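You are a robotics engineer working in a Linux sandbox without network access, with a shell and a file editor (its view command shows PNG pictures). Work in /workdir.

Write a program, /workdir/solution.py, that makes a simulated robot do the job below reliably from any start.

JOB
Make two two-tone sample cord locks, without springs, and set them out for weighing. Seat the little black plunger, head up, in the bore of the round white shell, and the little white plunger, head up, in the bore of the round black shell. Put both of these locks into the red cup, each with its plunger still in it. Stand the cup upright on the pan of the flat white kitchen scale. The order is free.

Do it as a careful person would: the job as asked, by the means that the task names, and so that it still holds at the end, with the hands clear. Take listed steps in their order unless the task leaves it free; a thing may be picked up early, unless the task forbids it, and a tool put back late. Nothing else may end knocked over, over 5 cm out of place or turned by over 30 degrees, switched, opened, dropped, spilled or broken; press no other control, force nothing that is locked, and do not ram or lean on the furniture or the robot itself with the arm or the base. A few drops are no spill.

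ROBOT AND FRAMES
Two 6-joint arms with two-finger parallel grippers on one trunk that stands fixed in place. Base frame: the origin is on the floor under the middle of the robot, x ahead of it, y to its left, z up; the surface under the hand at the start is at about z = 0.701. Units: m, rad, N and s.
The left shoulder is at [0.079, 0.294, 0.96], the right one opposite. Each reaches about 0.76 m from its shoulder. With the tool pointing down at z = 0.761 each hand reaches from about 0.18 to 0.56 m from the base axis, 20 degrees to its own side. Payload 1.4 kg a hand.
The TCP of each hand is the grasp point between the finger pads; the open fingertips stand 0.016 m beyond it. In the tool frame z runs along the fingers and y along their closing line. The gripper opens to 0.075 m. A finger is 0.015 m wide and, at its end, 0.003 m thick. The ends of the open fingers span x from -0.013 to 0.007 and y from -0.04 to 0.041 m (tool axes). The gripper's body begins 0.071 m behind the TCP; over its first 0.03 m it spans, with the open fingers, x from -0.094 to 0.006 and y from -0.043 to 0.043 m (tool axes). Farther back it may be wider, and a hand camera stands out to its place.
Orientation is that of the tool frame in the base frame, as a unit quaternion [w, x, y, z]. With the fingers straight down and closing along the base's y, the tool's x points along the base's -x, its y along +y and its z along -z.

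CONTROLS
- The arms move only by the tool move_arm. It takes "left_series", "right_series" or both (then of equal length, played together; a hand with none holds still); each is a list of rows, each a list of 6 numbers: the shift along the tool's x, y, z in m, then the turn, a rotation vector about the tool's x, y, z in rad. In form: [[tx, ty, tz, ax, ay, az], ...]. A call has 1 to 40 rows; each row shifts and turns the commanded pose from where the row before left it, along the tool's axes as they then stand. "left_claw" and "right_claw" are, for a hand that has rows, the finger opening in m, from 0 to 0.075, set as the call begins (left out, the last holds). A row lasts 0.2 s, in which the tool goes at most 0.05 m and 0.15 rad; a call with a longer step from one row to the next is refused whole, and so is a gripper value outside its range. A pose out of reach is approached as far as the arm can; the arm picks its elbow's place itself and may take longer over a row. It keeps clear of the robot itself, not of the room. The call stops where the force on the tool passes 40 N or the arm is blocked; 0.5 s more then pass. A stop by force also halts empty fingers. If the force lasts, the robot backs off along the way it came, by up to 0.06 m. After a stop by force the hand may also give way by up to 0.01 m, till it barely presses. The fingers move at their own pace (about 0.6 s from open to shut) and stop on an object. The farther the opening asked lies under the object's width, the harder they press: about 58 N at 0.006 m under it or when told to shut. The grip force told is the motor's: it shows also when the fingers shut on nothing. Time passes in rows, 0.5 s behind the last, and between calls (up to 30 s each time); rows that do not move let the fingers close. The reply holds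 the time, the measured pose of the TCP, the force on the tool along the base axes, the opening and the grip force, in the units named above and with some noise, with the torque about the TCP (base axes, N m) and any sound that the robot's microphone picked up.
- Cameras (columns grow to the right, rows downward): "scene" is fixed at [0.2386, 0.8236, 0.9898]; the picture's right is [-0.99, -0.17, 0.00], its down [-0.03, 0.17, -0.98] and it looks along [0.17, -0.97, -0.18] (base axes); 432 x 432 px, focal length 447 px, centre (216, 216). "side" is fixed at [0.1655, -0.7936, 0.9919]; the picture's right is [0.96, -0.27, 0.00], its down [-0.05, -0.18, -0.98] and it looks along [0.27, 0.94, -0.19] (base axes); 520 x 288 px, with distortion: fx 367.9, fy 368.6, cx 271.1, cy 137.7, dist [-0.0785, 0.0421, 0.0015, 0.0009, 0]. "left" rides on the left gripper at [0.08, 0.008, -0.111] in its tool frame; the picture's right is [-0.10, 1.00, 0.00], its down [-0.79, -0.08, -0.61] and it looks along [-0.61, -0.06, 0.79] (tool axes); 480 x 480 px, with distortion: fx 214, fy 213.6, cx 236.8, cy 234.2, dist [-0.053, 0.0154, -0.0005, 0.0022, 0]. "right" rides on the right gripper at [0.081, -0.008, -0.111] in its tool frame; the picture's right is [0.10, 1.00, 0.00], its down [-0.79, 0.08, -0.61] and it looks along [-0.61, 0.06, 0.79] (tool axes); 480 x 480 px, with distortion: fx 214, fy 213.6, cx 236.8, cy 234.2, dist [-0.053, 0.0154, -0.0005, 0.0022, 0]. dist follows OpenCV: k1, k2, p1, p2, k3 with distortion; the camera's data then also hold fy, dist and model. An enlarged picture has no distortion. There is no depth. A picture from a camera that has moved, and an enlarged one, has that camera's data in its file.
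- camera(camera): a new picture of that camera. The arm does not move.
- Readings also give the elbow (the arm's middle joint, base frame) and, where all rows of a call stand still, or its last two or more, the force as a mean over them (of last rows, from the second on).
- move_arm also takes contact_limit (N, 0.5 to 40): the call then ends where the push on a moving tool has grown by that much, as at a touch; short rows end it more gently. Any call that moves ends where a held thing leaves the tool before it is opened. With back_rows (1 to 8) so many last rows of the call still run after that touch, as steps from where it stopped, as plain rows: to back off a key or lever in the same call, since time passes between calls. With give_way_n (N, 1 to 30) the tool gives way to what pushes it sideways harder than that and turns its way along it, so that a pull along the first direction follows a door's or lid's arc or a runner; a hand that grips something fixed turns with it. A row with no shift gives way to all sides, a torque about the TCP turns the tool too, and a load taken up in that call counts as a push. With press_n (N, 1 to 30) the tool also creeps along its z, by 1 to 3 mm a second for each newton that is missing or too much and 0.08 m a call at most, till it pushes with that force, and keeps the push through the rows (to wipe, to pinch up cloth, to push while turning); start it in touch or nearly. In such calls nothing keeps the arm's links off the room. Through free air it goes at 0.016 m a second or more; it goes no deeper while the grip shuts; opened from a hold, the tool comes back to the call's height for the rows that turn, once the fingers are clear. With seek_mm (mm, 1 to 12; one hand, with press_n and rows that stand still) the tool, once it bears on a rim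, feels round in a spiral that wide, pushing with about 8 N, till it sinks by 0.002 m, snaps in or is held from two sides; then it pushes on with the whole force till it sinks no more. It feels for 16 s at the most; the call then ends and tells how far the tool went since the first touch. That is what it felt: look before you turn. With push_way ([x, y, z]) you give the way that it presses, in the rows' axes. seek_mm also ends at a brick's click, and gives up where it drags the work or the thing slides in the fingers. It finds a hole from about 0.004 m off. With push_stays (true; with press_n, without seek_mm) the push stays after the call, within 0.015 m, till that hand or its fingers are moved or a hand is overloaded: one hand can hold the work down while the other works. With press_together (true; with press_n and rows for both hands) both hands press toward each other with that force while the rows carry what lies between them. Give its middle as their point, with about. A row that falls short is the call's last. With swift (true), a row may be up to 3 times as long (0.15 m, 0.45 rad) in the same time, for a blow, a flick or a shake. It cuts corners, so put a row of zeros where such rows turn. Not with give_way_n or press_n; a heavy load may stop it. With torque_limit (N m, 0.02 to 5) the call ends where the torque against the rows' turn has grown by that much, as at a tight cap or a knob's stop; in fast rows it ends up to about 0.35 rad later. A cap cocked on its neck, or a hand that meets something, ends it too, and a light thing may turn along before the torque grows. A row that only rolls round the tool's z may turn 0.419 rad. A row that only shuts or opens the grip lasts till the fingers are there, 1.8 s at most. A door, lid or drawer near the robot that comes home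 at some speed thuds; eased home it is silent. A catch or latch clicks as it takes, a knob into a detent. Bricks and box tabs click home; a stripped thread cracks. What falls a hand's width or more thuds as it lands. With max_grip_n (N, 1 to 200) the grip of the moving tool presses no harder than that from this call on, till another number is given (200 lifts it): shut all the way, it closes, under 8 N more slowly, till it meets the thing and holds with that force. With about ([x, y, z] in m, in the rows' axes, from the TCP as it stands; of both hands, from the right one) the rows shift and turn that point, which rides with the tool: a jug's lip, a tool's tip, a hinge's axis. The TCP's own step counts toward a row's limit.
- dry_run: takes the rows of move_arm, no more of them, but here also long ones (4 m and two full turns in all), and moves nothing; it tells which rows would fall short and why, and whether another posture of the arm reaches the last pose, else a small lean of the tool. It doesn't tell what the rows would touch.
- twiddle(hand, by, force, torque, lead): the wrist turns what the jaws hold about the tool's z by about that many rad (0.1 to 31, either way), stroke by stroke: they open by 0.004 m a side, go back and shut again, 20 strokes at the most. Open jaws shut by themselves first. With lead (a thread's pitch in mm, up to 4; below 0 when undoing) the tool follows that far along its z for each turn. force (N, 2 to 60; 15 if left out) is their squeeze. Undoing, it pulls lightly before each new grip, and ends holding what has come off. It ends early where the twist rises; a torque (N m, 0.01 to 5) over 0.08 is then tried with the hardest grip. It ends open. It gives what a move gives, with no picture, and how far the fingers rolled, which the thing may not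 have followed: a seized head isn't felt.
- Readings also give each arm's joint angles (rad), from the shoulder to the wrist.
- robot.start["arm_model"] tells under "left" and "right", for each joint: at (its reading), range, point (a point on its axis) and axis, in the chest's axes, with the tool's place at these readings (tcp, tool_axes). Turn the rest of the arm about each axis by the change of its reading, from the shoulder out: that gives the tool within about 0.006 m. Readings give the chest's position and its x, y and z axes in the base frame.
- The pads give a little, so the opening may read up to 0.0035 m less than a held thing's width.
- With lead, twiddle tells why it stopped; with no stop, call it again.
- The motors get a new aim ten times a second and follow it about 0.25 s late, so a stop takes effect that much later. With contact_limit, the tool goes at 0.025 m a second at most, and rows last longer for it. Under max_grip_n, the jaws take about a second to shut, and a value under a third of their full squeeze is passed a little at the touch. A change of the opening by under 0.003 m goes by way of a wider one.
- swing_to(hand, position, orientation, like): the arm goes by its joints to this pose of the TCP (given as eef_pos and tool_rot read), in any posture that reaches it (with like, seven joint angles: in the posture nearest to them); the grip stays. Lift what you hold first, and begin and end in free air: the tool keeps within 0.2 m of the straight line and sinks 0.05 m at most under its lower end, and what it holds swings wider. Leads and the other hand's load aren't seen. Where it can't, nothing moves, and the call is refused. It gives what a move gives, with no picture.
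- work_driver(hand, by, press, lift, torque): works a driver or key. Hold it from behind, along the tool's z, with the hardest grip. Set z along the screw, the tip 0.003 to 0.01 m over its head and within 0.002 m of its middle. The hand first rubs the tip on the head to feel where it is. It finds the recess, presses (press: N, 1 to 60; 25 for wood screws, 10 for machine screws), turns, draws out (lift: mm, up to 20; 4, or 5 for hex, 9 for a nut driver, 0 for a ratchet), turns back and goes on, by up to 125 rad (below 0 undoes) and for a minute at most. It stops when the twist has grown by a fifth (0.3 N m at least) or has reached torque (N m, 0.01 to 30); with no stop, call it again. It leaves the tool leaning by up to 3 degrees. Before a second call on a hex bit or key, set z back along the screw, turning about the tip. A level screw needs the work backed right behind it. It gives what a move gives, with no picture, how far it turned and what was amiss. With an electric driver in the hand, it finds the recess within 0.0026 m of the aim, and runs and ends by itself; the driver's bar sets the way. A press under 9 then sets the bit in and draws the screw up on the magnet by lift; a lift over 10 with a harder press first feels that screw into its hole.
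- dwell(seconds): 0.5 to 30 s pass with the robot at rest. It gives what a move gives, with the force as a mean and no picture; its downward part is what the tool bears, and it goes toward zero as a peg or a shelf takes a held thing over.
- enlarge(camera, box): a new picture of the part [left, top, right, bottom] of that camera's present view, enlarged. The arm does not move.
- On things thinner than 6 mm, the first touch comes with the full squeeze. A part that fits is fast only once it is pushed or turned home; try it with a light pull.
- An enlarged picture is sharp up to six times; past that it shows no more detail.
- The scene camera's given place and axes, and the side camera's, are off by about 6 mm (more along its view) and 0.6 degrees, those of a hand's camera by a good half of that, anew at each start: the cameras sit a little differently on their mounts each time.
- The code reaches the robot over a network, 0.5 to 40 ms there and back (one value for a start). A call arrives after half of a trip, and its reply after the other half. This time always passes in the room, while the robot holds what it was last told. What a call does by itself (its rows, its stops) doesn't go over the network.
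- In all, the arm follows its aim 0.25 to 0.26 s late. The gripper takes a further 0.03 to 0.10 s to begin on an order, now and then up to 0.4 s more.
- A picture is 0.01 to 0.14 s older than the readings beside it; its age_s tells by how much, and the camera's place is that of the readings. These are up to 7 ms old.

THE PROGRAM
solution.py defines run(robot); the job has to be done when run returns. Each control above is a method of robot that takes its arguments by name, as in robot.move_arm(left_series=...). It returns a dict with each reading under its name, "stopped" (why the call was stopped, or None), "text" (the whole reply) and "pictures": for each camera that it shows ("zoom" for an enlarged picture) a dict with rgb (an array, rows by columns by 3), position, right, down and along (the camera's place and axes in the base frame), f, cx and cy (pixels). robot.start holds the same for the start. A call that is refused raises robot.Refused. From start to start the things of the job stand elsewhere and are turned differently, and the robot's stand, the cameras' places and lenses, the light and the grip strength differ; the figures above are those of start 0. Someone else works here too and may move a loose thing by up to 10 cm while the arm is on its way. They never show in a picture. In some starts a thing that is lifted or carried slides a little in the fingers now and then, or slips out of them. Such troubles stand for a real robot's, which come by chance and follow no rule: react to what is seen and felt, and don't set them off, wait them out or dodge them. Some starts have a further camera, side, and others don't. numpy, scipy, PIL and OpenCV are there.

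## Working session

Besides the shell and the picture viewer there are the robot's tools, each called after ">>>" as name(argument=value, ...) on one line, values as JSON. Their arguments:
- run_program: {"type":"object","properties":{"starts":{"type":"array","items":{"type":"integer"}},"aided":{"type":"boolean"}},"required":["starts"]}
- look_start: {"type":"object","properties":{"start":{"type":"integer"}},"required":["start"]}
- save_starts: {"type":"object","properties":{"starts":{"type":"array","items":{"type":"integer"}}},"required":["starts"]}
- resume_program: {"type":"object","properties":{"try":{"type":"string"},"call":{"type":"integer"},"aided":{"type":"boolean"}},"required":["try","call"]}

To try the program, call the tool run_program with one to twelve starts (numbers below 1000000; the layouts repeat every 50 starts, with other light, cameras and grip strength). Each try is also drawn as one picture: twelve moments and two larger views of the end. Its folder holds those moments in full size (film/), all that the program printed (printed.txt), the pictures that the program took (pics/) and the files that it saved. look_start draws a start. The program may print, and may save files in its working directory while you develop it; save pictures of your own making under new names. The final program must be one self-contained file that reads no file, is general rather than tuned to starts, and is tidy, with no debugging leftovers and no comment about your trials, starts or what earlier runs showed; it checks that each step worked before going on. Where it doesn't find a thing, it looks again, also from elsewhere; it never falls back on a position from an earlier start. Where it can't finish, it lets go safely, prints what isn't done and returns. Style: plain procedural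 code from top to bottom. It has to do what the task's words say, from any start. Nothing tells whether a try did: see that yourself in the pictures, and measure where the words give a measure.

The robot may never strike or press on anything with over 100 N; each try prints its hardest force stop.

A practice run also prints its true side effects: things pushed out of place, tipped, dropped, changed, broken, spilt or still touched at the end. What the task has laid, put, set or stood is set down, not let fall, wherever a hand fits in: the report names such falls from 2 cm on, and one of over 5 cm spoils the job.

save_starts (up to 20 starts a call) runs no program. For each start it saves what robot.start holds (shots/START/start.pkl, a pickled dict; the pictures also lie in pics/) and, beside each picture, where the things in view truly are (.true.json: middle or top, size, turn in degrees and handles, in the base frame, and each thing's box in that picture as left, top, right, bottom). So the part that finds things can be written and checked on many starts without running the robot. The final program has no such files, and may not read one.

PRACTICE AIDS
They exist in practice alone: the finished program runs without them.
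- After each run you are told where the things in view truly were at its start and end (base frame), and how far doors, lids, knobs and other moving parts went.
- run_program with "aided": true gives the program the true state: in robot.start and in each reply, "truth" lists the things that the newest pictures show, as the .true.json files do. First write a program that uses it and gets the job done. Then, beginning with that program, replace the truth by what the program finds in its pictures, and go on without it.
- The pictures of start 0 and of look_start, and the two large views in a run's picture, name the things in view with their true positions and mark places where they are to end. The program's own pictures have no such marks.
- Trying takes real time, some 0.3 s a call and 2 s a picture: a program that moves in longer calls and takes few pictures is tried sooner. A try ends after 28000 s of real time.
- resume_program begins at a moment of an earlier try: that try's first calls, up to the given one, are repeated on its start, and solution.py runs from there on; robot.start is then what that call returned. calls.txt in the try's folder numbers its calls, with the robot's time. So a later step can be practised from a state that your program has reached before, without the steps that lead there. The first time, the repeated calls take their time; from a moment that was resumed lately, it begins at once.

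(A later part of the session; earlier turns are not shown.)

```bash
cd /workdir; cat dev/src/60_plan.py dev/src/65_search.py
```

```text
# ---------------------------------------------------------------- choosing stances and ways

# The hand as balls (x, y, z, radius) in the tool's frame; a finger's y counts from its pad.
FINGER_BALLS = np.array([[0.0, 0.002, 0.01, 0.007], [-0.008, 0.003, -0.008, 0.014], [-0.005, 0.01, -0.03, 0.013],
                         [-0.035, 0.008, -0.033, 0.015], [-0.004, 0.018, -0.048, 0.013], [-0.04, 0.018, -0.05, 0.013],
                         [-0.08, 0.018, -0.052, 0.013]])
BODY_BALLS = np.array([[-0.008, 0.03, -0.08, 0.015], [-0.045, 0.03, -0.08, 0.015], [-0.08, 0.03, -0.08, 0.015],
                       [-0.03, 0.0, -0.135, 0.048], [0.05, 0.0, -0.13, 0.012], [0.094, 0.004, -0.127, 0.016]])
HOVER, HIGH = 0.04, 0.09  # heights from which the hand looks at a thing; the second clears all that stands on the table
BEAM_FRONT, BEAM_TOP = 0.158, 0.868  # the robot's own cross beam


def hand_balls(opening):
    half = np.vstack([FINGER_BALLS + [0, opening / 2, 0, 0], BODY_BALLS])
    return np.vstack([half, half * [1, -1, 1, 1]])


def held_balls(held):
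    if held is None:
        return np.zeros((0, 4))
    if held["name"] != "cup":
        return np.array([[*held["middle"], BALL]])
    rings = [ring(held["middle"] - depth * held["axis"], held["axis"], radius, np.arange(0, 6.2, 0.52), held["middle"])[0]
             for depth, radius in ((0.008, CUP - 0.008), (0.032, CUP - 0.011), (CUP_HEIGHT - 0.008, CUP - 0.014))]
    return np.column_stack([np.vstack(rings), np.full(36, 0.008)])


def obstacles(job, *skip):
    """What stands on the table, as upright cylinders (x, y, radius, height), but for the named things."""
    things = [job["bowls"], job["box"]]
    things += [[[*part["place"][:2], 0.011, 0.02]] for name, part in job["parts"].items() if name not in skip]
    if job["cup"] is not None and "cup" not in skip:
        things.append([[*job["cup"]["place"][:2], CUP + 0.002, CUP_HEIGHT]])
    if job["scale"] is not None and "scale" not in skip:
        for along in np.linspace(-0.07, 0.07, 4):
            things += [[[*(job["scale"]["middle"] + turn([0, 0, job["scale"]["yaw"]]) @ [along, across, 0])[:2], 0.045, SCALE_HEIGHT + 0.002]]
                       for across in (-0.045, 0.0, 0.045)]
    return np.vstack(things)


def clearance(place, axes, balls, things):
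    """How far the hand is from the things and the table, and how far from the robot's beam."""
    middles, radii = place + balls[:, :3] @ axes.T, balls[:, 3]
    aside = np.linalg.norm(middles[:, None, :2] - things[:, :2], axis=2) - things[:, 2]
    above = middles[:, 2:] - TABLE - things[:, 3]
    gaps = np.hypot(np.maximum(aside, 0), np.maximum(above, 0)) + np.minimum(np.maximum(aside, above), 0) - radii[:, None]
    table = (middles[:, 2] - TABLE - radii)[balls[:, 2] < -0.04].min()
    beam = np.hypot(np.maximum(middles[:, 0] - BEAM_FRONT, 0), np.maximum(middles[:, 2] - BEAM_TOP, 0)) - radii
    return min(gaps.min(initial=1.0), table), beam.min()


def bearing(arm, place):
    away = place - arm["points"][0]
    return np.arctan2(away[1], away[0])


def hovering(target, rise=HOVER):
    """The stance over a target from which the camera sees the target past the fingers."""
    return shifted(target, rise * UP + (0.026 - 0.4 * rise) * heading(target[3]))


def stance_cost(arm, target, balls, things, rise=HIGH):
    """How awkward a stance is: near other things, near the arm's limits, or turned far from the arm's plane."""
    place, axes = stance_pose(target)
    room, beam = clearance(place, axes, balls, things)
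    if room < 0.004 or beam < 0.003:
        return np.inf
    q = inverse(arm, place, axes, margin=0.08)
    if q is None or inverse(arm, *stance_pose(hovering(target, rise)), q) is None:
        return np.inf
    crowded = 4 * max(0, 1 - room / 0.03) ** 2 + 4 * max(0, 1 - beam / 0.035) ** 2
    return crowded + 5 * max(0, 1.6 - q[2]) ** 2 + 3 * max(0, q[2] - 2.4) ** 2 + 0.4 * wrap(target[3] - bearing(arm, place)) ** 2


def cheapest(choices):
    return min(choices, key=lambda choice: choice[0])


def yaws_at(arm, point):
    return bearing(arm, point) + np.arange(-1.8, 1.81, 0.15)


def best_of(arm, targets, things, rise=HIGH):
    """The least awkward of some stances, as (cost, stance)."""
    balls = hand_balls(0.03)
    return cheapest((stance_cost(arm, target, balls, things, rise), target) for target in targets)


def best_stance(arm, point, tilt, things):
    return best_of(arm, [np.r_[point, yaw, tilt, 0.0] for yaw in yaws_at(arm, point)], things)


def free_spot(job, arms, radius, near, *skip):
    """A place on the bare mat, away from other things, that these arms reach with ease."""
    things, places = obstacles(job, *skip), GRID[::5, ::5].reshape(-1, 2)
    bare = (ndimage.distance_transform_edt(job["bare"]) * CELL)[::5, ::5].ravel() - radius
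    gaps = (np.linalg.norm(places[:, None] - things[:, :2], axis=2) - things[:, 2] - 0.6 * things[:, 3]).min(axis=1) - radius
    cost = 4 * np.maximum(0, 1 - bare / 0.025) ** 2 + 4 * np.maximum(0, 1 - gaps / 0.05) ** 2
    cost += (np.maximum(0, 0.33 + 1.5 * radius - places[:, 0]) / 0.05) ** 2 + np.linalg.norm(places - near[:2], axis=1)
    for arm in arms:
        cost += ((np.linalg.norm(places - arm["points"][0][:2], axis=1) - 0.35) / 0.1) ** 2
    return np.r_[places[cost.argmin()], TABLE]


def travel(job, arm, target, *skip, **options):
    """Takes the hand to a stance by the lowest way that is clear; an empty hand goes high."""
    here, things = stance(arm), obstacles(job, *skip)
    balls = np.vstack([hand_balls(max(arm["opening"], options.get("claw", 0.0))), held_balls(arm["held"])])
    needed = np.min([(0.028, 0.02), clearance(*stance_pose(here), balls, things), clearance(*stance_pose(target), balls, things)], axis=0) - 0.003
    lowest = 0.0 if arm["held"] or np.linalg.norm((target - here)[:3]) < 0.08 else 0.1
    for height in np.arange(lowest, 0.21, 0.02):
        ends = [np.r_[end[:2], max(end[2], TABLE + height), end[3:]] for end in (here, target)]
        middle = (ends[0] + ends[1]) / 2
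        for via in ([], [np.r_[max(middle[0], 0.35), middle[1:]]]):
            path = glide(arm, [ends[0], *via, ends[1], target])
            if path is not None and all(np.all(clearance(*forward(arm, q)[:2], balls, things) >= needed) for q in path):
                return follow(job, arm, path, **options)
    log(job, "NO WAY", here, target)
    return False


def swing(job, arm, target, **options):
    """Lifts the empty hand and takes it by its joints to a stance high over the table."""
    here = stance(arm)
    for out in (0.0, 0.04, 0.08):
        lift = glide(arm, [np.r_[here[:2] - out * heading(bearing(arm, here[:3]))[:2], max(here[2], TABLE + 0.17), here[3:]]])
        if lift is not None:
            break
    path = lift or [arm["q"]]
    return follow(job, arm, path + sweep(arm, path[-1], inverse(arm, *stance_pose(target))), **options)


def park(job, arm):
    side = np.sign(arm["points"][0][1])
    if not arm["parked"]:
        arm["parked"] = swing(job, arm, np.array([0.3, 0.4 * side, 0.95, 0.3 * side, 0.0, 0.0]))


def take_turn(job, arm):
    """Gets the other arm out of the way."""
    for other in job["arms"]:
        if other is not arm:
            park(job, other)


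# ---------------------------------------------------------------- searching

# Stances from which a hand looks over the table: x, y toward its own side, z, yaw toward its own side, tilt.
OUTLOOKS = [(0.33, 0.14, 0.91, 0.0, 0.0), (0.46, 0.15, 0.91, 0.0, 0.5)]
FURTHER_OUTLOOKS = [(0.4, 0.0, 0.86, -0.5, 0.1), (0.33, 0.22, 0.85, -1.2, 0.1), (0.5, 0.05, 0.88, -0.4, 0.45), (0.42, 0.3, 0.88, 0.2, 0.1)]


def on_other_thing(job, place):
    things = obstacles(job, *job["parts"])
    return np.any(np.linalg.norm(things[:, :2] - place[:2], axis=1) < things[:, 2] - 0.012)


def note_obstacles(job, picture, near=False):
    """Notes the bowl, the box and the bare mat; what a near picture shows of them replaces what was known."""
    job["bare"] |= bare_mat(picture)
    box = [[*place, 0.012, BOX_HEIGHT] for place in spot_box(picture)]
    if near and box:
        cells = tuple(np.round((job["box"][:, :2] - CORNER) / CELL).astype(int).T)
        job["box"] = job["box"][~(top_view(picture, 0.0)[1] & top_view(picture, BOX_HEIGHT)[1])[cells]]
    job["box"] = np.vstack([job["box"]] + box)
    score, middle, _ = spot_bowl(picture)
    if score > 0.4:
        others = job["bowls"][np.linalg.norm(job["bowls"][:, :2] - middle, axis=1) > 0.07 * near]
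        job["bowls"] = np.vstack([others, [*middle, BOWL + 0.003, BOWL_HEIGHT]])
    log(job, " bowl ", score, job["bowls"][:, :2].tolist(), len(job["box"]))


def note_scale(job, picture, least=0.25):
    score, middle, yaw = spot_scale(picture)
    log(job, "  scale", score, middle, yaw)
    if score > least:
        job["scale"] = {"score": score, "middle": middle, "yaw": yaw}
    return score > least


def note_cup(job, arm, picture):
    for _, guess in spot_cups(picture)[:2]:
        cup = measure_cup(job, arm, guess)
        log(job, "cup", guess * 1000, cup and (cup["place"] * 1000, cup["up"] * 57, round(cup["share"], 2)))
        if cup and abs(cup["place"][2] - guess[2]) < 0.04:
            job["cup"] = cup
            return True
    return False


def note_parts(job, arm, picture, wanted, near=None):
    """Looks for the wanted parts among the blobs of a wide picture, and returns those that it finds."""
    blobs = [(clearness, place) for tone in {tone for _, tone in wanted} for clearness, place in small_blobs(picture, tone)
             if clearness > 0.5 and not on_other_thing(job, place) and np.linalg.norm(place - picture["eye"]) < 0.5]
    if near is not None:
        blobs = [(clearness + 3 * (np.linalg.norm(place - near) < 0.04), place) for clearness, place in blobs if np.linalg.norm(place - near) < 0.16]
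    found, tried = {}, []
    for _, place in sorted(blobs, key=lambda blob: -blob[0]):
        if len(tried) >= 3 + len(wanted) or all(name in found for name in wanted):
            break
        if any(np.linalg.norm(place - other) < 0.008 for other in tried):
            continue
        tried.append(place)
        part = examine(job, arm, place)
        log(job, "  blob", (place * 1000).round(), part and (part["kind"], part["tone"], (part["place"] * 1000).round(), round(float(part["share"]), 2), part.get("head")))
        if part and (part["kind"], part["tone"]) in wanted:
            found.setdefault((part["kind"], part["tone"]), part)
    job["parts"].update(found)
    return found


def look_over(job, arm, outlook):
    side = np.sign(arm["points"][0][1])
    x, y, z, yaw, tilt = outlook
    take_turn(job, arm)
    swing(job, arm, np.array([x, y * side, z, yaw * side, tilt, 0.0]), claw=0.075)
    return wide_view(job, arm)


def survey(job):
    """Looks over the whole table with both hands."""
    for arm in job["arms"][::-1]:
        for outlook in OUTLOOKS:
            picture = look_over(job, arm, outlook)
            note_obstacles(job, picture)
            note_scale(job, picture, job["scale"]["score"] if job["scale"] else 0.25)
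            note_cup(job, arm, picture)
            wanted = [name for name in PARTS if name not in job["parts"]]
            if wanted:
                note_parts(job, arm, picture, wanted)


def search(job, name):
    """Looks for a part, the cup or the scale from one outlook after the other."""
    log(job, "SEARCH", name)
    for outlooks in (OUTLOOKS, FURTHER_OUTLOOKS):
        for arm in sorted(job["arms"], key=lambda arm: arm["parked"]):
            for outlook in outlooks:
                picture = look_over(job, arm, outlook)
                if name == "scale" and note_scale(job, picture) or name == "cup" and note_cup(job, arm, picture):
                    return True
                if name in PARTS and note_parts(job, arm, picture, [name]):
                    return True
    return False


def known(job, name):
    """Whether a thing's place is known, after a search if need be."""
    return (name in job["parts"] if name in PARTS else job[name] is not None) or search(job, name)
```

```bash
cd /workdir; cat dev/src/70_parts.py
```

```text
# ---------------------------------------------------------------- handling the small parts

STANDS = {"plunger": PEG_HEIGHT / 2, "shell": BALL_BELOW}  # a part's middle over the ground
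GRIP_AT = {"plunger": 0.002, "shell": -0.002}  # the fingertips over its middle
WIDTH = {"plunger": 2 * PEG, "shell": 2 * BALL}
OPENING, GRIP = 0.03, 15
TILTS = (-0.3, -0.1, 0.1, 0.3, 0.5, 0.7)
STEEP_TILTS = (-0.2, -0.1, 0.0, 0.1, 0.2, 0.3)  # with the fingers near plumb, the soft arm pushes straight down


def state(part):
    """Whether a part is bare or, of a shell with a plunger in it, whether that stands proud or is seated."""
    if part.get("head") is None:
        return "bare"
    return "seated" if part["head"] < SEATED + 0.0022 and part["share"] > 0.45 else "proud"


def grip_point(kind, place):
    return np.r_[place[:2], TABLE + STANDS[kind] + GRIP_AT[kind]]


def part_stance(job, arm, name, tilt):
    held = [arm["held"]["name"]] if arm["held"] else []
    return best_stance(arm, grip_point(name[0], job["parts"][name]["place"]), tilt, obstacles(job, name, *held))


def easiest(job, cost_of, tilts=TILTS):
    """The arm and the tilt for which something costs least, as (cost, arm, tilt)."""
    return cheapest((cost_of(arm, tilt) + 0.2 * arm["parked"], arm, tilt) for arm in job["arms"] for tilt in tilts)


def held_place(arm):
    place, axes = pose(arm)
    return place + axes @ arm["held"]["middle"]


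def carrying(arm, target, goal, up=UP):
    """The stance, turned like a target as nearly as may be, in which the held thing stands upright with its middle at a goal."""
    axes = tool_axes(*target[3:])
    axes = turn(np.cross(axes @ arm["held"]["axis"], up)) @ axes
    return stance_of(goal - axes @ arm["held"]["middle"], axes)


def still_held(job, arm):
    """Whether the hand still holds its part; if not, the part is taken to lie under it."""
    if arm["held"] is None:
        return False
    name = arm["held"]["name"]
    job["parts"][name]["place"] = np.r_[held_place(arm)[:2], TABLE + STANDS[name[0]]]
    if arm["opening"] < 0.6 * WIDTH[name[0]]:
        log(job, "LOST", name, arm["opening"], held_place(arm))
        truth(job, arm)
        job["parts"][name]["near"] = None
        arm["held"] = None
    return arm["held"] is not None


def lift(job, arm, height, **options):
    return go(job, arm, shifted(stance(arm), height * UP), stride=0.015, **options)


def look_round(job, arm, picture):
    """Notes anew what a near picture shows of the things that are in the hand's way."""
    note_obstacles(job, picture, near=True)
    if job["cup"] is not None and np.linalg.norm((job["cup"]["place"] - picture["eye"])[:2]) < 0.25:
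        note_cup(job, arm, picture)


def come_over(job, arm, name, tilt):
    """Brings the hand over a part and finds the part from there. Returns the stance for working at it, or None."""
    take_turn(job, arm)
    skip, claw = ([arm["held"]["name"]], {}) if arm["held"] else ([], {"claw": OPENING})
    rise = HOVER if job["parts"][name]["near"] == arm["hand"] else HIGH
    for _ in range(5):
        before = job["parts"][name]["place"]
        cost, target = part_stance(job, arm, name, tilt)
        log(job, "over", arm["hand"], name, rise, cost, target)
        if cost == np.inf or not travel(job, arm, hovering(target, rise), *skip, **claw) or skip and not still_held(job, arm):
            return None
        if not skip and not arm["measured"]:
            measure_hand(job, arm)
        if rise == HIGH or not look_again(job, arm, job["parts"][name], 0.012):
            picture = wide_view(job, arm)
            if not note_parts(job, arm, picture, [name], before):
                if rise == HIGH:
                    del job["parts"][name]
                    return None
                rise = HIGH
                continue
            look_round(job, arm, picture)
        shift = (job["parts"][name]["place"] - before) * [1, 1, 0]
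        if rise == HOVER and np.linalg.norm(shift) < 0.02:
            return shifted(target, shift)
        rise = HOVER
    return None


def steer(job, arm, part, target, height, slack):
    """Steers the open fingertips by sight to a height over a part's middle."""
    for step in range(9):
        goal = part["place"] + height * part["up"]
        miss = (goal - stance(arm)[:3]) @ tool_axes(target[3])
        log(job, "  miss", miss * 1000, part["up"] * 57, part["share"])
        if np.all(np.abs(miss) < np.array(slack) * (1 + 0.12 * step)):
            return True
        far = np.linalg.norm(miss) > 0.02
        if not (go(job, arm, np.r_[goal + 0.008 * far * UP, target[3:]], stride=0.015) and look_again(job, arm, part, 0.008)):
            break
    return False


def grip(job, arm, width):
    """Shuts the fingers on something of this width; on anything else they open again."""
    opening = shut_fingers(job, arm, GRIP)
    log(job, "  grip", opening * 1000)
    if -0.0035 < opening - width < 0.001:
        return True
    open_fingers(job, arm, OPENING)
    return False


def pick_up(job, arm, name, tilt):
    """Picks a part up, if it still is as it was thought to be."""
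    expected = state(job["parts"][name])
    target = come_over(job, arm, name, tilt)
    if target is None or not arm["measured"] or state(job["parts"][name]) != expected:
        return False
    part = dict(job["parts"][name])
    if not (steer(job, arm, part, target, GRIP_AT[name[0]], (0.0016, 0.002, 0.0011)) and grip(job, arm, WIDTH[name[0]])):
        lift(job, arm, HOVER)
        return False
    place, axes = pose(arm)
    arm["held"] = {"name": name, "middle": (part["place"] - place) @ axes * [1, 0, 1], "axis": part["up"] @ axes}
    if name[0] == "plunger":
        arm["held"]["axis"] = unit(arm["held"]["axis"] * [1, 0, 1])
    lift(job, arm, 0.025)
    truth(job, arm, "lifted")
    return still_held(job, arm) and measure_held(job, arm)


def touch_down(job, arm):
    """Lowers the held thing until it bears on the ground."""
    for _ in range(4):
        before = stance(arm)[2]
        press_down(job, arm, UP, 2, 6)
        log(job, "  sank", 1000 * (before - stance(arm)[2]), held_place(arm) * 1000)
        if before - stance(arm)[2] < 0.006:
            break


def set_down(job, arm, spot):
    """Stands the held part on the mat."""
    name = arm["held"]["name"]
    tilt = np.arctan2(-arm["held"]["axis"][0], -arm["held"]["axis"][2])
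    _, target = best_stance(arm, grip_point(name[0], spot), tilt, obstacles(job, name))
    target = carrying(arm, target, spot + STANDS[name[0]] * UP)
    log(job, "set down", name, target)
    travel(job, arm, shifted(target, 0.025 * UP), name)
    if still_held(job, arm):
        lift(job, arm, -0.01)
        touch_down(job, arm)
        truth(job, arm, "down")
        job["parts"][name]["near"] = arm["hand"]
        still_held(job, arm)
    open_fingers(job, arm, OPENING)
    lift(job, arm, HOVER)
    truth(job, arm, "set")


def free_hands(job):
    """Stands what a hand still holds on a free spot."""
    for arm in job["arms"]:
        if still_held(job, arm):
            set_down(job, arm, free_spot(job, [arm], BALL, held_place(arm), arm["held"]["name"]))


def shift_part(job, name):
    """Stands a part where both arms reach it with ease."""
    spot = free_spot(job, job["arms"], BALL, job["parts"][name]["place"], name)
    there = lambda arm, tilt: best_stance(arm, grip_point(name[0], spot), tilt, obstacles(job, name))[0]
    cost, arm, tilt = easiest(job, lambda arm, tilt: part_stance(job, arm, name, tilt)[0] + there(arm, tilt) + 2 * tilt ** 2)
    log(job, "SHIFT", name, spot, cost, arm["hand"], tilt)
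    job["patience"] += 2
    if pick_up(job, arm, name, tilt):
        set_down(job, arm, spot)


def follow_shell(job, arm, shell, reach):
    """Measures the place of a shell that the held plunger partly hides."""
    picture = look_at(job, arm, shell["place"])
    axis = shell["up"] @ picture["axes"]
    middle, share = find_outline(picture, lambda place: shell_outline(place, axis, True), in_camera(picture, shell["place"]), reach, (1.0,))
    trace("follow %.2f" % share, picture, shell_outline(middle, axis, True))
    if share > 0.5:
        shell["place"] = in_room(picture, middle)
    return share > 0.5


def enter_bore(job, arm, shell, target):
    """Steers the held plunger over a shell's bore and wiggles it in."""
    over = lambda gap: shell["place"] + (BALL_ABOVE + gap + PEG_HEIGHT / 2) * shell["up"]
    at = lambda gap: carrying(arm, target, over(gap), shell["up"])
    miss = lambda: (held_place(arm) - over(0.0)) @ turn(np.cross(UP, shell["up"])) @ tool_axes(target[3])
    go(job, arm, at(0.014), stride=0.015)
    if not (still_held(job, arm) and measure_held(job, arm) and look_again(job, arm, shell) and state(shell) == "bare"):
        return False
    for step in range(8):
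        go(job, arm, *[at(0.011)] * (step > 0), at(0.002), stride=0.005)
        if not (still_held(job, arm) and follow_shell(job, arm, shell, 0.006)):
            return False
        log(job, "  bore miss", miss() * 1000)
        if np.linalg.norm(miss()[:2]) < 0.0011 + 0.0001 * step:
            break
    else:
        return False
    log(job, "  OVER", step, (miss() * 1000).round(1), rel(job, arm, target[3]))
    for _ in range(3):
        start, end = stance(arm), shifted(stance(arm), over(-0.0115) - held_place(arm))
        wiggle = [0.0015 * min(1, max(0, step - 2) / 3) * heading(target[3] + step * np.pi / 2) for step in range(1, 10)] + [np.zeros(3)]
        go(job, arm, *[shifted(start + (end - start) * (step + 1) / 10, aside) for step, aside in enumerate(wiggle)], free=False)
        seen = still_held(job, arm) and follow_shell(job, arm, shell, 0.008)
        log(job, "  IN", seen, arm["held"] and (miss() * 1000).round(1), rel(job, arm, target[3]))
        let_off(job, arm)
        if not seen or np.linalg.norm(miss()[:2]) > 0.0045:
            break
        if miss()[2] > 0.006 and np.linalg.norm(miss()[:2]) < 0.003:
            return True
    return False


def inspect(job, arm, name, target):
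    """Looks at a lock from behind, where it shows how far its plunger stands out."""
    lock = job["parts"][name]
    lift(job, arm, 0.012)
    for back in (0.03, 0.015, 0.0):
        view = np.r_[lock["place"] + 0.028 * UP - back * heading(target[3]), target[3:]]
        if min(clearance(*stance_pose(view), hand_balls(OPENING), obstacles(job, name))) > 0.008:
            break
    go(job, arm, view, claw=OPENING)
    if not (look_again(job, arm, lock, 0.012) or note_parts(job, arm, wide_view(job, arm), [name], lock["place"])):
        lock["near"] = None
    log(job, "  HEAD", state(job["parts"][name]), job["parts"][name]["head"], job["parts"][name]["share"], rel(job, arm, target[3]))


def seat_plunger(job, tone):
    """Puts the plunger of the other tone into the shell of this one."""
    shell, plunger = ("shell", tone), ("plunger", OTHER[tone])
    costs = lambda arm, tilt: [part_stance(job, arm, name, tilt)[0] for name in (shell, plunger)]
    cost, arm, tilt = easiest(job, lambda arm, tilt: np.dot(costs(arm, tilt), [1.0, 0.5]) + 12 * tilt ** 2, STEEP_TILTS)
    log(job, "SEAT", tone, cost, arm["hand"], tilt)
    if cost > job["patience"]:
        middle = free_spot(job, job["arms"], BALL, job["parts"][shell]["place"], shell)
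        return shift_part(job, max((shell, plunger), key=lambda name: np.linalg.norm((job["parts"][name]["place"] - middle)[:2])))
    if job["parts"][shell]["near"] != arm["hand"]:
        if come_over(job, arm, shell, tilt) is None or state(job["parts"][shell]) != "bare":
            return
    if not pick_up(job, arm, plunger, tilt):
        return
    for _ in range(4):
        target = come_over(job, arm, shell, tilt)
        if target is None:
            return
        if enter_bore(job, arm, job["parts"][shell], target):
            open_fingers(job, arm, OPENING)
            del job["parts"][plunger]
            return inspect(job, arm, shell, target)
        lift(job, arm, 0.025)
        if not still_held(job, arm):
            return


def push_home(job, name):
    """Pushes a plunger that stands proud down in its shell with the shut fingertips."""
    cost, arm, tilt = easiest(job, lambda arm, tilt: part_stance(job, arm, name, tilt)[0] + 12 * tilt ** 2, STEEP_TILTS)
    log(job, "PUSH", name, cost, arm["hand"], tilt)
    if cost > job["patience"] + 2:
        return shift_part(job, name)
    target = come_over(job, arm, name, tilt)
    if target is None or state(job["parts"][name]) == "bare":
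        return
    lock = job["parts"][name]
    if steer(job, arm, lock, target, 0.025, (0.002, 0.0015, 0.003)):
        at = lambda height: np.r_[lock["place"] + height * lock["up"], target[3:]]
        go(job, arm, at(0.025), at(0.017), stride=0.003, claw=0.003)
        go(job, arm, at(0.012), stride=0.002, free=False)
        bear_down(job, arm, lock["up"], 10)
        log(job, "  pushed", (1000 * (stance(arm)[:3] - lock["place"]) @ tool_axes(target[3])).round(1), rel(job, arm, target[3]))
        let_off(job, arm)
    inspect(job, arm, name, target)
```

```bash
cd /workdir; cat dev/src/75_cup.py dev/src/80_run.py; cat dev/mk.sh dev/lg.sh
```

```text
# ---------------------------------------------------------------- filling and moving the cup

CUP_FLOOR = 0.002
CUP_SPOTS = ((0.012, 0.55), (-0.011, 0.27))  # how far beyond the cup's middle each lock goes, and the tilt that fits there
CUP_REACH = 0.046  # how deep under the rim the fingers can take a lock's middle
PINCH_DEPTH, PINCH_ROLL = 0.017, 0.16


def filling_stance(job, arm, name):
    """The stance in which a lock stands in the cup, across from the lock that is already there."""
    others = [spot for tone, spot in job["filled"].items() if tone != name[1]]
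    ahead, tilt = CUP_SPOTS[len(others)]
    floor = np.r_[job["cup"]["place"][:2], TABLE + CUP_HEIGHT - CUP_REACH + GRIP_AT["shell"]]
    yaws = [yaw for yaw in yaws_at(arm, floor) if all(np.linalg.norm(ahead * heading(yaw) - spot) > 0.0215 for spot in others)]
    targets = [np.r_[floor + ahead * heading(yaw), yaw, tilt, 0.0] for yaw in yaws]
    return best_of(arm, targets, obstacles(job, "cup", name)) if targets else (np.inf, None)


def find_cup(job, arm):
    """Finds the cup from near by, and tells how far it is from where it was thought to be."""
    before = job["cup"]["place"]
    cup = measure_cup(job, arm, before)
    if cup is not None and cup["share"] > 0.6:
        job["cup"] = cup
    elif not note_cup(job, arm, wide_view(job, arm)):
        log(job, "NO CUP")
        job["cup"] = None
        return np.inf
    log(job, "  cup", job["cup"]["place"] * 1000, job["cup"]["up"] * 57, job["cup"]["share"])
    return np.linalg.norm((job["cup"]["place"] - before)[:2])


def put_in_cup(job, tone):
    """Lowers a lock into the cup as far as the fingers fit, and lets it go there."""
    name = ("shell", tone)
    ahead, tilt = CUP_SPOTS[len(job["filled"])]
    cost, arm, tilt = easiest(job, lambda arm, tilt: 0.5 * part_stance(job, arm, name, tilt)[0] + filling_stance(job, arm, name)[0], [tilt])
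    log(job, "FILL", tone, cost, arm["hand"], tilt)
    if cost > job["patience"] + 1:
        if min(filling_stance(job, arm, name)[0] for arm in job["arms"]) < job["patience"]:
            return shift_part(job, name)
        job["patience"] += 2
        return move_cup(job, free_spot(job, job["arms"], CUP, job["cup"]["place"], "cup"))
    if not pick_up(job, arm, name, tilt):
        return
    for _ in range(3):
        _, target = filling_stance(job, arm, name)
        if target is None or not travel(job, arm, shifted(target, (CUP_REACH + 0.03) * UP), name) or not still_held(job, arm):
            return
        moved = find_cup(job, arm)
        if moved == np.inf:
            return
        if moved < 0.02:
            break
    spot = ahead * heading(target[3])
    at = lambda depth: carrying(arm, target, job["cup"]["place"] + spot - depth * job["cup"]["up"], job["cup"]["up"])
    go(job, arm, at(-0.018), at(0.012), stride=0.015)
    if not still_held(job, arm) or find_cup(job, arm) > 0.01:
        return lift(job, arm, HOVER)
    go(job, arm, at(0.022), at(CUP_REACH), stride=0.008)
    log(job, "  depth", (1000 * (job["cup"]["place"] + spot - held_place(arm)) @ tool_axes(target[3])).round(1))
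    truth(job, arm, "low")
    open_fingers(job, arm, WIDTH["shell"] + 0.005)
    lift(job, arm, CUP_HEIGHT + 0.015)
    truth(job, arm, "out")
    job["filled"][tone] = spot
    del job["parts"][name]


def peering_stance(job, arm, point):
    """A stance from which the hand's camera looks steeply down on a point."""
    choices = []
    for slant in (0.0, 0.1, 0.2, 0.3):
        for spin in np.arange(-1.8, 1.81, 0.3):
            axes = tool_axes(bearing(arm, point), slant) @ turn([0, 0, spin])
            target = stance_of(point - axes @ (arm["eye"] + [0, 0, 0.24]), axes)
            choices.append((stance_cost(arm, target, hand_balls(OPENING), obstacles(job), 0.0) + 20 * slant ** 2, target))
    return cheapest(choices)


def look_into_cup(job):
    """Notes which locks are in the cup, if a camera can get over it."""
    floor = lambda: job["cup"]["place"] - (CUP_HEIGHT - CUP_FLOOR - BALL_BELOW) * job["cup"]["up"]
    for _ in range(3):
        cost, arm, _ = easiest(job, lambda arm, _: peering_stance(job, arm, floor())[0], [None])
        if cost == np.inf:
            return
        take_turn(job, arm)
        log(job, "PEER", cost, arm["hand"])
        travel(job, arm, peering_stance(job, arm, floor())[1], claw=OPENING)
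        moved = find_cup(job, arm)
        if moved == np.inf:
            return
        if moved < 0.035:
            picture = close_up(job, arm, (floor() - camera_pose(arm)[0]) @ camera_pose(arm)[1], 110)
            trace("peer", picture, shell_outline(in_camera(picture, floor()), UP))
            truth(job, arm, "peer")
            tones, job["loose"] = shells_in_cup(picture, floor(), job["cup"]["up"])
            job["filled"] = {tone: job["filled"].get(tone, np.full(3, np.inf)) for tone in tones}
            return


def pan_middle(job):
    return job["scale"]["middle"] + 0.018 * heading(job["scale"]["yaw"])


def ground_under(job, place):
    """The height of the scale's top if a place is over the scale, else that of the table."""
    inside = job["scale"] and np.all(np.abs((place - job["scale"]["middle"]) @ turn([0, 0, job["scale"]["yaw"]]))[:2] < [SCALE_LENGTH / 2, SCALE_WIDTH / 2])
    return TABLE + SCALE_HEIGHT * bool(inside)


def pinch_stance(place, yaw, tilt, side):
    """The stance in which the fingers hold the side wall of a cup whose rim's middle is at a place."""
    wall = side * (CUP - PINCH_DEPTH * np.tan(PINCH_ROLL) - 0.001) * heading(yaw + np.pi / 2)
    return np.r_[place + wall + 0.008 * np.sin(tilt) * heading(yaw) - PINCH_DEPTH * UP, yaw, tilt, -side * PINCH_ROLL]


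def plan_cup_move(job, spot, arms):
    """The arm and the two stances for taking the cup to a spot, as (cost, arm, first, second)."""
    things = [obstacles(job, "cup"), obstacles(job, "cup", "scale")]
    rims = [np.r_[place[:2], ground_under(job, place) + CUP_HEIGHT] for place in (job["cup"]["place"], spot)]
    choices = []
    for arm in arms:
        for tilt in (0.3, 0.5, 0.65, 0.75, 0.85, 0.92):
            for side in (-1, 1):
                ends = [best_of(arm, [pinch_stance(rim, yaw, tilt, side) for yaw in yaws_at(arm, rim)[4:-4]], near, HOVER) for rim, near in zip(rims, things)]
                choices.append((ends[0][0] + ends[1][0] + 2 * tilt ** 2, arm, ends[0][1], ends[1][1]))
    return cheapest(choices)


def holds_cup(job, arm):
    """Whether the hand's camera sees red where the wall of the held cup should be."""
    picture, held = wide_view(job, arm), arm["held"]
    rings = [ring(held["middle"] - depth * held["axis"], held["axis"], CUP - 0.16 * depth, np.linspace(-0.5, 0.5, 9), arm["eye"] - held["middle"])[0]
             for depth in (0.012, 0.018, 0.024)]
    across, down = np.clip(np.round(pixels(picture, tool_to_camera(arm, np.vstack(rings)))).astype(int), 0, 479).T
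    red = (shades(np.log(picture["rgb"][down, across] + 4.0))[2] > 0.4).mean()
    trace("holds %.2f" % red, picture, [(tool_to_camera(arm, points), points) for points in rings])
    log(job, "  holds", float(red))
    job["cup"]["place"] = held_place(arm)
    return red > 0.6


def pinch_cup(job, arm, target):
    """Takes the cup by its side wall."""
    pinch = lambda: pinch_stance(job["cup"]["place"], *target[3:5], -np.sign(target[5]))
    if not travel(job, arm, hovering(target, HIGH), claw=OPENING) or find_cup(job, arm) > 0.035:
        return False
    if not go(job, arm, shifted(pinch(), 0.06 * UP)) or find_cup(job, arm) > 0.012:
        return False
    go(job, arm, shifted(pinch(), 0.035 * UP), pinch(), stride=0.012)
    log(job, "  pinch miss", (1000 * (pinch() - stance(arm))[:3] @ tool_axes(target[3])).round(1))
    middle = job["cup"]["place"] + tool_axes(target[3])[:, 1] * ((stance(arm) - pinch())[:3] @ tool_axes(target[3])[:, 1])
    shut_fingers(job, arm, GRIP)
    log(job, "  pinched", arm["opening"] * 1000)
    place, axes = pose(arm)
    arm["held"] = {"name": "cup", "middle": (middle - place) @ axes, "axis": job["cup"]["up"] @ axes}
    truth(job, arm, "pinched")
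    return True


def move_cup(job, spot, arms=None):
    """Stands the cup on a spot, and looks at it there."""
    cost, arm, first, second = plan_cup_move(job, spot, arms or job["arms"])
    log(job, "MOVE CUP", spot, cost, arm["hand"], first, second)
    if cost == np.inf:
        return
    take_turn(job, arm)
    if not pinch_cup(job, arm, first):
        return
    rim = np.r_[spot[:2], ground_under(job, spot) + CUP_HEIGHT]
    lift(job, arm, 0.028 + max(0.0, ground_under(job, spot) - ground_under(job, job["cup"]["place"])))
    truth(job, arm, "cup lifted")
    if holds_cup(job, arm):
        travel(job, arm, carrying(arm, second, rim + 0.028 * UP), "cup")
        truth(job, arm, "cup over")
    if holds_cup(job, arm):
        lift(job, arm, -0.01)
        touch_down(job, arm)
        truth(job, arm, "cup down")
        job["cup"]["place"] = held_place(arm)
    open_fingers(job, arm, OPENING)
    here = stance(arm)
    go(job, arm, shifted(here, 0.035 * UP - 0.012 * heading(here[3])), shifted(here, HIGH * UP - 0.04 * heading(here[3])), stride=0.015)
    truth(job, arm, "cup set")
    find_cup(job, arm)


def cup_to_scale(job):
    """Finds the scale from near by and stands the cup on its pan. Tells whether the cup is seen to stand there."""
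    def spot(arm):
        away = (pan_middle(job) - arm["points"][0]) * [1, 1, 0]
        return pan_middle(job) - unit(away) * np.clip(np.linalg.norm(away) - 0.6, 0.0, 0.015)

    cost, arm, _, second = cheapest(plan_cup_move(job, spot(arm), [arm]) for arm in job["arms"])
    log(job, "SCALE", cost, arm["hand"], second)
    if cost == np.inf:
        move_cup(job, free_spot(job, job["arms"], CUP, job["cup"]["place"], "cup"))
        return False
    take_turn(job, arm)
    travel(job, arm, shifted(second, HIGH * UP - 0.04 * heading(second[3])), claw=0.075)
    picture = wide_view(job, arm)
    note_obstacles(job, picture, near=True)
    if not note_scale(job, picture):
        job["scale"] = None
        return False
    move_cup(job, spot(arm), [arm])
    if job["cup"] is None:
        return False
    open_fingers(job, arm, 0.075)
    note_scale(job, wide_view(job, arm))
    off = (job["cup"]["place"] - CUP_HEIGHT * job["cup"]["up"] - pan_middle(job)) @ turn([0, 0, job["scale"]["yaw"]])
    log(job, "  OFF", (off * 1000).round(), job["cup"]["up"] * 57)
    return np.abs(off[:2]).max() < 0.04 and job["cup"]["up"][2] > 0.97


# ---------------------------------------------------------------- the job

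def start_job(robot):
    job = {"robot": robot, "reply": robot.start, "arms": [make_arm(robot.start, hand) for hand in HANDS],
           "parts": {}, "cup": None, "scale": None,
           "bowls": np.zeros((0, 4)), "box": np.zeros((0, 4)), "bare": np.zeros(GRID.shape[:2], bool),
           "filled": {},  # the locks in the cup, by their shells' tones, and where in it they stand
           "loose": False, "weighed": False,
           "patience": 0}  # how awkward a stance may be before things are shifted to make it easier
    for arm in job["arms"]:
        mount_camera(arm, robot.start["pictures"][arm["hand"]])
    return job


def make_lock(job, tone):
    """Takes the lock with the shell of this tone, step by step, from wherever it has got to into the cup."""
    shell, plunger = ("shell", tone), ("plunger", OTHER[tone])
    job["patience"] = 1.5
    for _ in range(16):
        free_hands(job)
        if tone in job["filled"] or not known(job, shell):
            return
        if state(job["parts"][shell]) == "bare":
            if not known(job, plunger):
                return
            seat_plunger(job, tone)
            continue
        job["parts"].pop(plunger, None)
        if state(job["parts"][shell]) == "proud":
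            push_home(job, shell)
        elif known(job, "cup"):
            put_in_cup(job, tone)
        else:
            return


def do_job(job):
    survey(job)
    for _ in range(2):
        for tone in OTHER:
            make_lock(job, tone)
        free_hands(job)
        if known(job, "cup"):
            look_into_cup(job)
        if len(job["filled"]) == 2:
            break
    for _ in range(5):
        if not job["weighed"] and known(job, "cup") and known(job, "scale"):
            job["weighed"] = cup_to_scale(job)


def run(robot):
    job = start_job(robot)
    try:
        do_job(job)
    except robot.Refused as refusal:
        print("The robot refused a move:", refusal)
    finally: dump()  # DBG
    for arm in job["arms"]:
        if arm["held"]:
            touch_down(job, arm)
            open_fingers(job, arm, OPENING)
        park(job, arm)
    for tone in OTHER:
        if tone not in job["filled"]:
            print(f"Not done: the lock with the {tone} shell is not in the cup.")
    if job["loose"]:
        print("Not done: a plunger seems to lie loose in the cup.")
    if not job["weighed"]:
        print("Not done: the cup is not seen to stand on the scale's pan.")
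#!/bin/sh
# mk.sh experiment-files : builds solution.py from the sources and an experiment
cd /workdir && cat dev/src/[1-8]*.py "$@" > solution.py && python3 -c "import ast;ast.parse(open('solution.py').read())"
#!/bin/sh
# lg.sh rundir [pattern to keep]
grep -v "blob\| bowl \|[0-9] cup \[" $1/log.txt | grep "${2:-.}" | sed 's/  */ /g; s/, /,/g; s/\[ /[/g; s/ \]/]/g; s/np.float64//g; s/array//g' | cut -c1-${W:-190}
```

```bash
cd /workdir; dev/mk.sh dev/none.py; wc -l solution.py
```

```text
1738 solution.py
```

>>> run_program(starts=[0,3,5,6], aided=true)

```text
start 0: the program ran to its end; ended at 885 s after 843 calls; force stops 5, the hardest at 40 N; side effects: none; picture: runs/031_start0/film.png
truly, at the start (base frame, m): cord lock plunger middle [0.312, -0.017, 0.709], turned -18.0 degrees; shell bore top [0.344, 0.056, 0.702], turned -69.0 degrees; cord lock plunger middle [0.287, -0.134, 0.709], turned 135.0 degrees; shell bore top [0.244, 0.106, 0.702], turned -97.0 degrees; cord lock shell middle [0.244, 0.106, 0.709], turned -97.0 degrees; red cup for rejects middle [0.46, 0.14, 0.734], turned -90.0 degrees; cord lock shell middle [0.344, 0.056, 0.709], turned -69.0 degrees; kitchen scale pan top [0.658, 0.11, 0.719], turned -90.0 degrees; cord lock middle [0.458, 0.279, 0.718], turned 20.0 degrees; cord lock middle [0.473, 0.259, 0.718], turned -3.0 degrees; captive push button middle [0.459, 0.301, 0.724], slid to -0.0 (shut 0.0, open 0.003); cord lock middle [0.491, 0.259, 0.718], turned -14.0 degrees; cord lock middle [0.459, 0.301, 0.717], turned -157.0 degrees; captive push button middle [0.493, 0.266, 0.716], slid to -0.0 (shut 0.0, open 0.003); cord lock middle [0.489, 0.298, 0.718], turned 122.0 degrees; cord lock middle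 [0.463, 0.326, 0.718], turned 151.0 degrees
truly, at the end (base frame, m): cord lock plunger middle [0.344, 0.055, 0.711], turned 0.0 degrees; shell bore top [0.344, 0.055, 0.702], turned -70.0 degrees; cord lock plunger middle [0.293, -0.127, 0.706], turned 136.0 degrees; shell bore top [0.244, 0.106, 0.702], turned -97.0 degrees; cord lock shell middle [0.244, 0.106, 0.709], turned -97.0 degrees; red cup for rejects middle [0.619, 0.116, 0.752], turned -111.0 degrees; cord lock shell middle [0.344, 0.055, 0.709], turned -70.0 degrees; kitchen scale pan top [0.658, 0.11, 0.719], turned -90.0 degrees; cord lock middle [0.489, 0.298, 0.718], turned 122.0 degrees; cord lock middle [0.473, 0.259, 0.718], turned -3.0 degrees; steel bowl middle [0.51, 0.302, 0.732], turned -90.0 degrees; captive push button middle [0.493, 0.266, 0.716], slid to -0.0 (shut 0.0, open 0.003); cord lock middle [0.491, 0.259, 0.718], turned -14.0 degrees; cord lock middle [0.508, 0.281, 0.718], turned -173.0 degrees; cord lock middle [0.531, 0.306, 0.718], turned -1.0 degrees; cord lock middle [0.549, 0.323, 0.718], turned -106.0 degrees
truly, parts that move: captive push button slides from 0 (shut) to 3 (open) mm: -0 at the start, -0 to -0 on the way, -0 at the end; kitchen scale tare button slides from 0 (shut) to 2 (open) mm: -0 at the start, -0 to -0 on the way, -0 at the end
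Not done: the lock with the black shell is not in the cup.
Not done: the lock with the white shell is not in the cup.

start 3: the program ran to its end; ended at 262 s after 264 calls; force stops 0; side effects: none; picture: runs/031_start3/film.png
truly, at the start (base frame, m): cord lock plunger middle [0.282, 0.036, 0.709], turned -89.0 degrees; shell bore top [0.288, 0.262, 0.702], turned 109.0 degrees; cord lock plunger middle [0.269, -0.068, 0.709], turned -19.0 degrees; shell bore top [0.399, 0.109, 0.702], turned 107.0 degrees; cord lock shell middle [0.399, 0.109, 0.709], turned 107.0 degrees; red cup for rejects middle [0.51, 0.19, 0.734], turned -90.0 degrees; cord lock shell middle [0.288, 0.262, 0.709], turned 109.0 degrees; kitchen scale pan top [0.708, 0.16, 0.719], turned -90.0 degrees; cord lock middle [0.508, 0.329, 0.718], turned 20.0 degrees; cord lock middle [0.509, 0.35, 0.717], turned -157.0 degrees; cord lock middle [0.523, 0.309, 0.718], turned -3.0 degrees; cord lock middle [0.513, 0.376, 0.718], turned 151.0 degrees; cord lock middle [0.541, 0.309, 0.718], turned -14.0 degrees; cord lock middle [0.532, 0.374, 0.718], turned 180.0 degrees; cord lock middle [0.539, 0.348, 0.718], turned 122.0 degrees; cord lock middle [0.527, 0.398, 0.718], turned -66.0 degrees
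truly, at the end (base frame, m): shell bore top [0.686, 0.161, 0.724], turned 155.0 degrees; cord lock plunger middle [0.708, 0.156, 0.733], turned 35.0 degrees; shell bore top [0.708, 0.156, 0.724], turned 129.0 degrees; cord lock shell middle [0.708, 0.156, 0.731], turned 129.0 degrees; red cup for rejects middle [0.693, 0.158, 0.752], turned -97.0 degrees; cord lock shell middle [0.686, 0.161, 0.731], turned 155.0 degrees; kitchen scale pan top [0.708, 0.16, 0.719], turned -90.0 degrees; cord lock middle [0.513, 0.376, 0.718], turned 151.0 degrees; cord lock middle [0.509, 0.35, 0.717], turned -157.0 degrees; cord lock middle [0.508, 0.329, 0.718], turned 20.0 degrees; cord lock middle [0.527, 0.398, 0.718], turned -66.0 degrees; cord lock middle [0.532, 0.374, 0.718], turned 180.0 degrees; cord lock middle [0.523, 0.309, 0.718], turned -3.0 degrees; cord lock middle [0.539, 0.348, 0.718], turned 122.0 degrees; cord lock middle [0.55, 0.383, 0.717], turned 16.0 degrees; cord lock middle [0.555, 0.364, 0.718], turned 96.0 degrees
truly, parts that move: captive push button slides from 0 (shut) to 3 (open) mm: -0 at the start, -0 to -0 on the way, -0 at the end; kitchen scale tare button slides from 0 (shut) to 2 (open) mm: -0 at the start, -0 to -0 on the way, -0 at the end
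Not done: the lock with the black shell is not in the cup.
Not done: a plunger seems to lie loose in the cup.

start 5: the program ran to its end; ended at 397 s after 340 calls; force stops 0; side effects: none; picture: runs/031_start5/film.png
truly, at the start (base frame, m): cord lock plunger middle [0.394, -0.016, 0.709], turned 123.0 degrees; shell bore top [0.289, 0.236, 0.702], turned -1.0 degrees; cord lock plunger middle [0.283, -0.115, 0.709], turned -14.0 degrees; shell bore top [0.269, 0.084, 0.702], turned 10.0 degrees; cord lock shell middle [0.269, 0.084, 0.709], turned 10.0 degrees; red cup for rejects middle [0.428, 0.148, 0.734], turned 95.0 degrees; cord lock shell middle [0.289, 0.236, 0.709], turned -1.0 degrees; kitchen scale pan top [0.658, 0.11, 0.719], turned -90.0 degrees; captive push button middle [0.459, 0.3, 0.724], slid to -0.0 (shut 0.0, open 0.003); cord lock middle [0.458, 0.279, 0.718], turned 20.0 degrees; cord lock middle [0.459, 0.3, 0.717], turned -157.0 degrees; cord lock middle [0.463, 0.326, 0.718], turned 151.0 degrees; cord lock middle [0.473, 0.259, 0.718], turned -3.0 degrees; captive push button middle [0.472, 0.267, 0.716], slid to -0.0 (shut 0.0, open 0.003); cord lock middle [0.477, 0.348, 0.718], turned -66.0 degrees; cord lock middle [0.482, 0.324, 0.718], turned 180.0 degrees
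truly, at the end (base frame, m): cord lock plunger middle [0.641, 0.103, 0.733], turned 144.0 degrees; shell bore top [0.641, 0.103, 0.724], turned 6.0 degrees; cord lock plunger middle [0.663, 0.084, 0.733], turned 29.0 degrees; shell bore top [0.663, 0.084, 0.724], turned 41.0 degrees; cord lock shell middle [0.663, 0.084, 0.731], turned 41.0 degrees; red cup for rejects middle [0.653, 0.097, 0.752], turned 72.0 degrees; cord lock shell middle [0.641, 0.103, 0.731], turned 6.0 degrees; kitchen scale pan top [0.658, 0.11, 0.719], turned -90.0 degrees; captive push button middle [0.459, 0.3, 0.724], slid to -0.0 (shut 0.0, open 0.003); cord lock middle [0.463, 0.326, 0.718], turned 151.0 degrees; cord lock middle [0.477, 0.348, 0.718], turned -66.0 degrees; cord lock middle [0.459, 0.3, 0.717], turned -157.0 degrees; captive push button middle [0.483, 0.353, 0.716], slid to -0.0 (shut 0.0, open 0.003); captive push button middle [0.48, 0.331, 0.716], slid to -0.0 (shut 0.0, open 0.003); cord lock middle [0.458, 0.279, 0.718], turned 20.0 degrees; cord lock middle [0.482, 0.324, 0.718], turned 180.0 degrees
truly, parts that move: captive push button slides from 0 (shut) to 3 (open) mm: -0 at the start, -0 to -0 on the way, -0 at the end; kitchen scale tare button slides from 0 (shut) to 2 (open) mm: -0 at the start, -0 to -0 on the way, -0 at the end
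Not done: the lock with the black shell is not in the cup.
Not done: the lock with the white shell is not in the cup.
Not done: a plunger seems to lie loose in the cup.
Not done: the cup is not seen to stand on the scale's pan.

start 6: the program ran to its end; ended at 641 s after 344 calls; force stops 0; side effects: none; picture: runs/031_start6/film.png
truly, at the start (base frame, m): cord lock plunger middle [0.272, -0.01, 0.709], turned 53.0 degrees; shell bore top [0.353, 0.225, 0.702], turned 18.0 degrees; cord lock plunger middle [0.445, -0.139, 0.709], turned 155.0 degrees; shell bore top [0.411, 0.072, 0.702], turned -118.0 degrees; cord lock shell middle [0.411, 0.072, 0.709], turned -118.0 degrees; red cup for rejects middle [0.515, 0.093, 0.734], turned -168.0 degrees; cord lock shell middle [0.353, 0.225, 0.709], turned 18.0 degrees; kitchen scale pan top [0.708, 0.06, 0.719], turned -90.0 degrees; captive push button middle [0.509, 0.251, 0.724], slid to -0.0 (shut 0.0, open 0.003); cord lock middle [0.508, 0.229, 0.718], turned 20.0 degrees; cord lock middle [0.509, 0.251, 0.717], turned -157.0 degrees; cord lock middle [0.513, 0.276, 0.718], turned 151.0 degrees; cord lock middle [0.523, 0.209, 0.718], turned -3.0 degrees; cord lock middle [0.527, 0.298, 0.718], turned -66.0 degrees; cord lock middle [0.532, 0.274, 0.718], turned 180.0 degrees; cord lock middle [0.539, 0.248, 0.718], turned 122.0 degrees
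truly, at the end (base frame, m): cord lock plunger middle [0.366, 0.013, 0.715], turned 99.0 degrees; shell bore top [0.366, 0.013, 0.706], turned 28.0 degrees; cord lock plunger middle [0.455, -0.134, 0.706], turned 99.0 degrees; shell bore top [0.411, 0.072, 0.702], turned -118.0 degrees; cord lock shell middle [0.411, 0.072, 0.709], turned -118.0 degrees; red cup for rejects middle [0.356, 0.013, 0.734], turned -156.0 degrees; cord lock shell middle [0.366, 0.013, 0.713], turned 28.0 degrees; kitchen scale pan top [0.708, 0.06, 0.719], turned -90.0 degrees; cord lock middle [0.513, 0.276, 0.718], turned 151.0 degrees; cord lock middle [0.527, 0.298, 0.718], turned -66.0 degrees; captive push button middle [0.509, 0.251, 0.724], slid to -0.0 (shut 0.0, open 0.003); captive push button middle [0.533, 0.303, 0.716], slid to -0.0 (shut 0.0, open 0.003); cord lock middle [0.509, 0.251, 0.717], turned -157.0 degrees; cord lock middle [0.532, 0.274, 0.718], turned 180.0 degrees; cord lock middle [0.508, 0.229, 0.718], turned 20.0 degrees; captive push button middle [0.55, 0.283, 0.724], slid to -0.0 (shut 0.0, open 0.003)
truly, parts that move: captive push button slides from 0 (shut) to 3 (open) mm: -0 at the start, -0 to -0 on the way, -0 at the end; kitchen scale tare button slides from 0 (shut) to 2 (open) mm: -0 at the start, -0 to -0 on the way, -0 at the end
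Not done: the lock with the black shell is not in the cup.
Not done: the cup is not seen to stand on the scale's pan.
```

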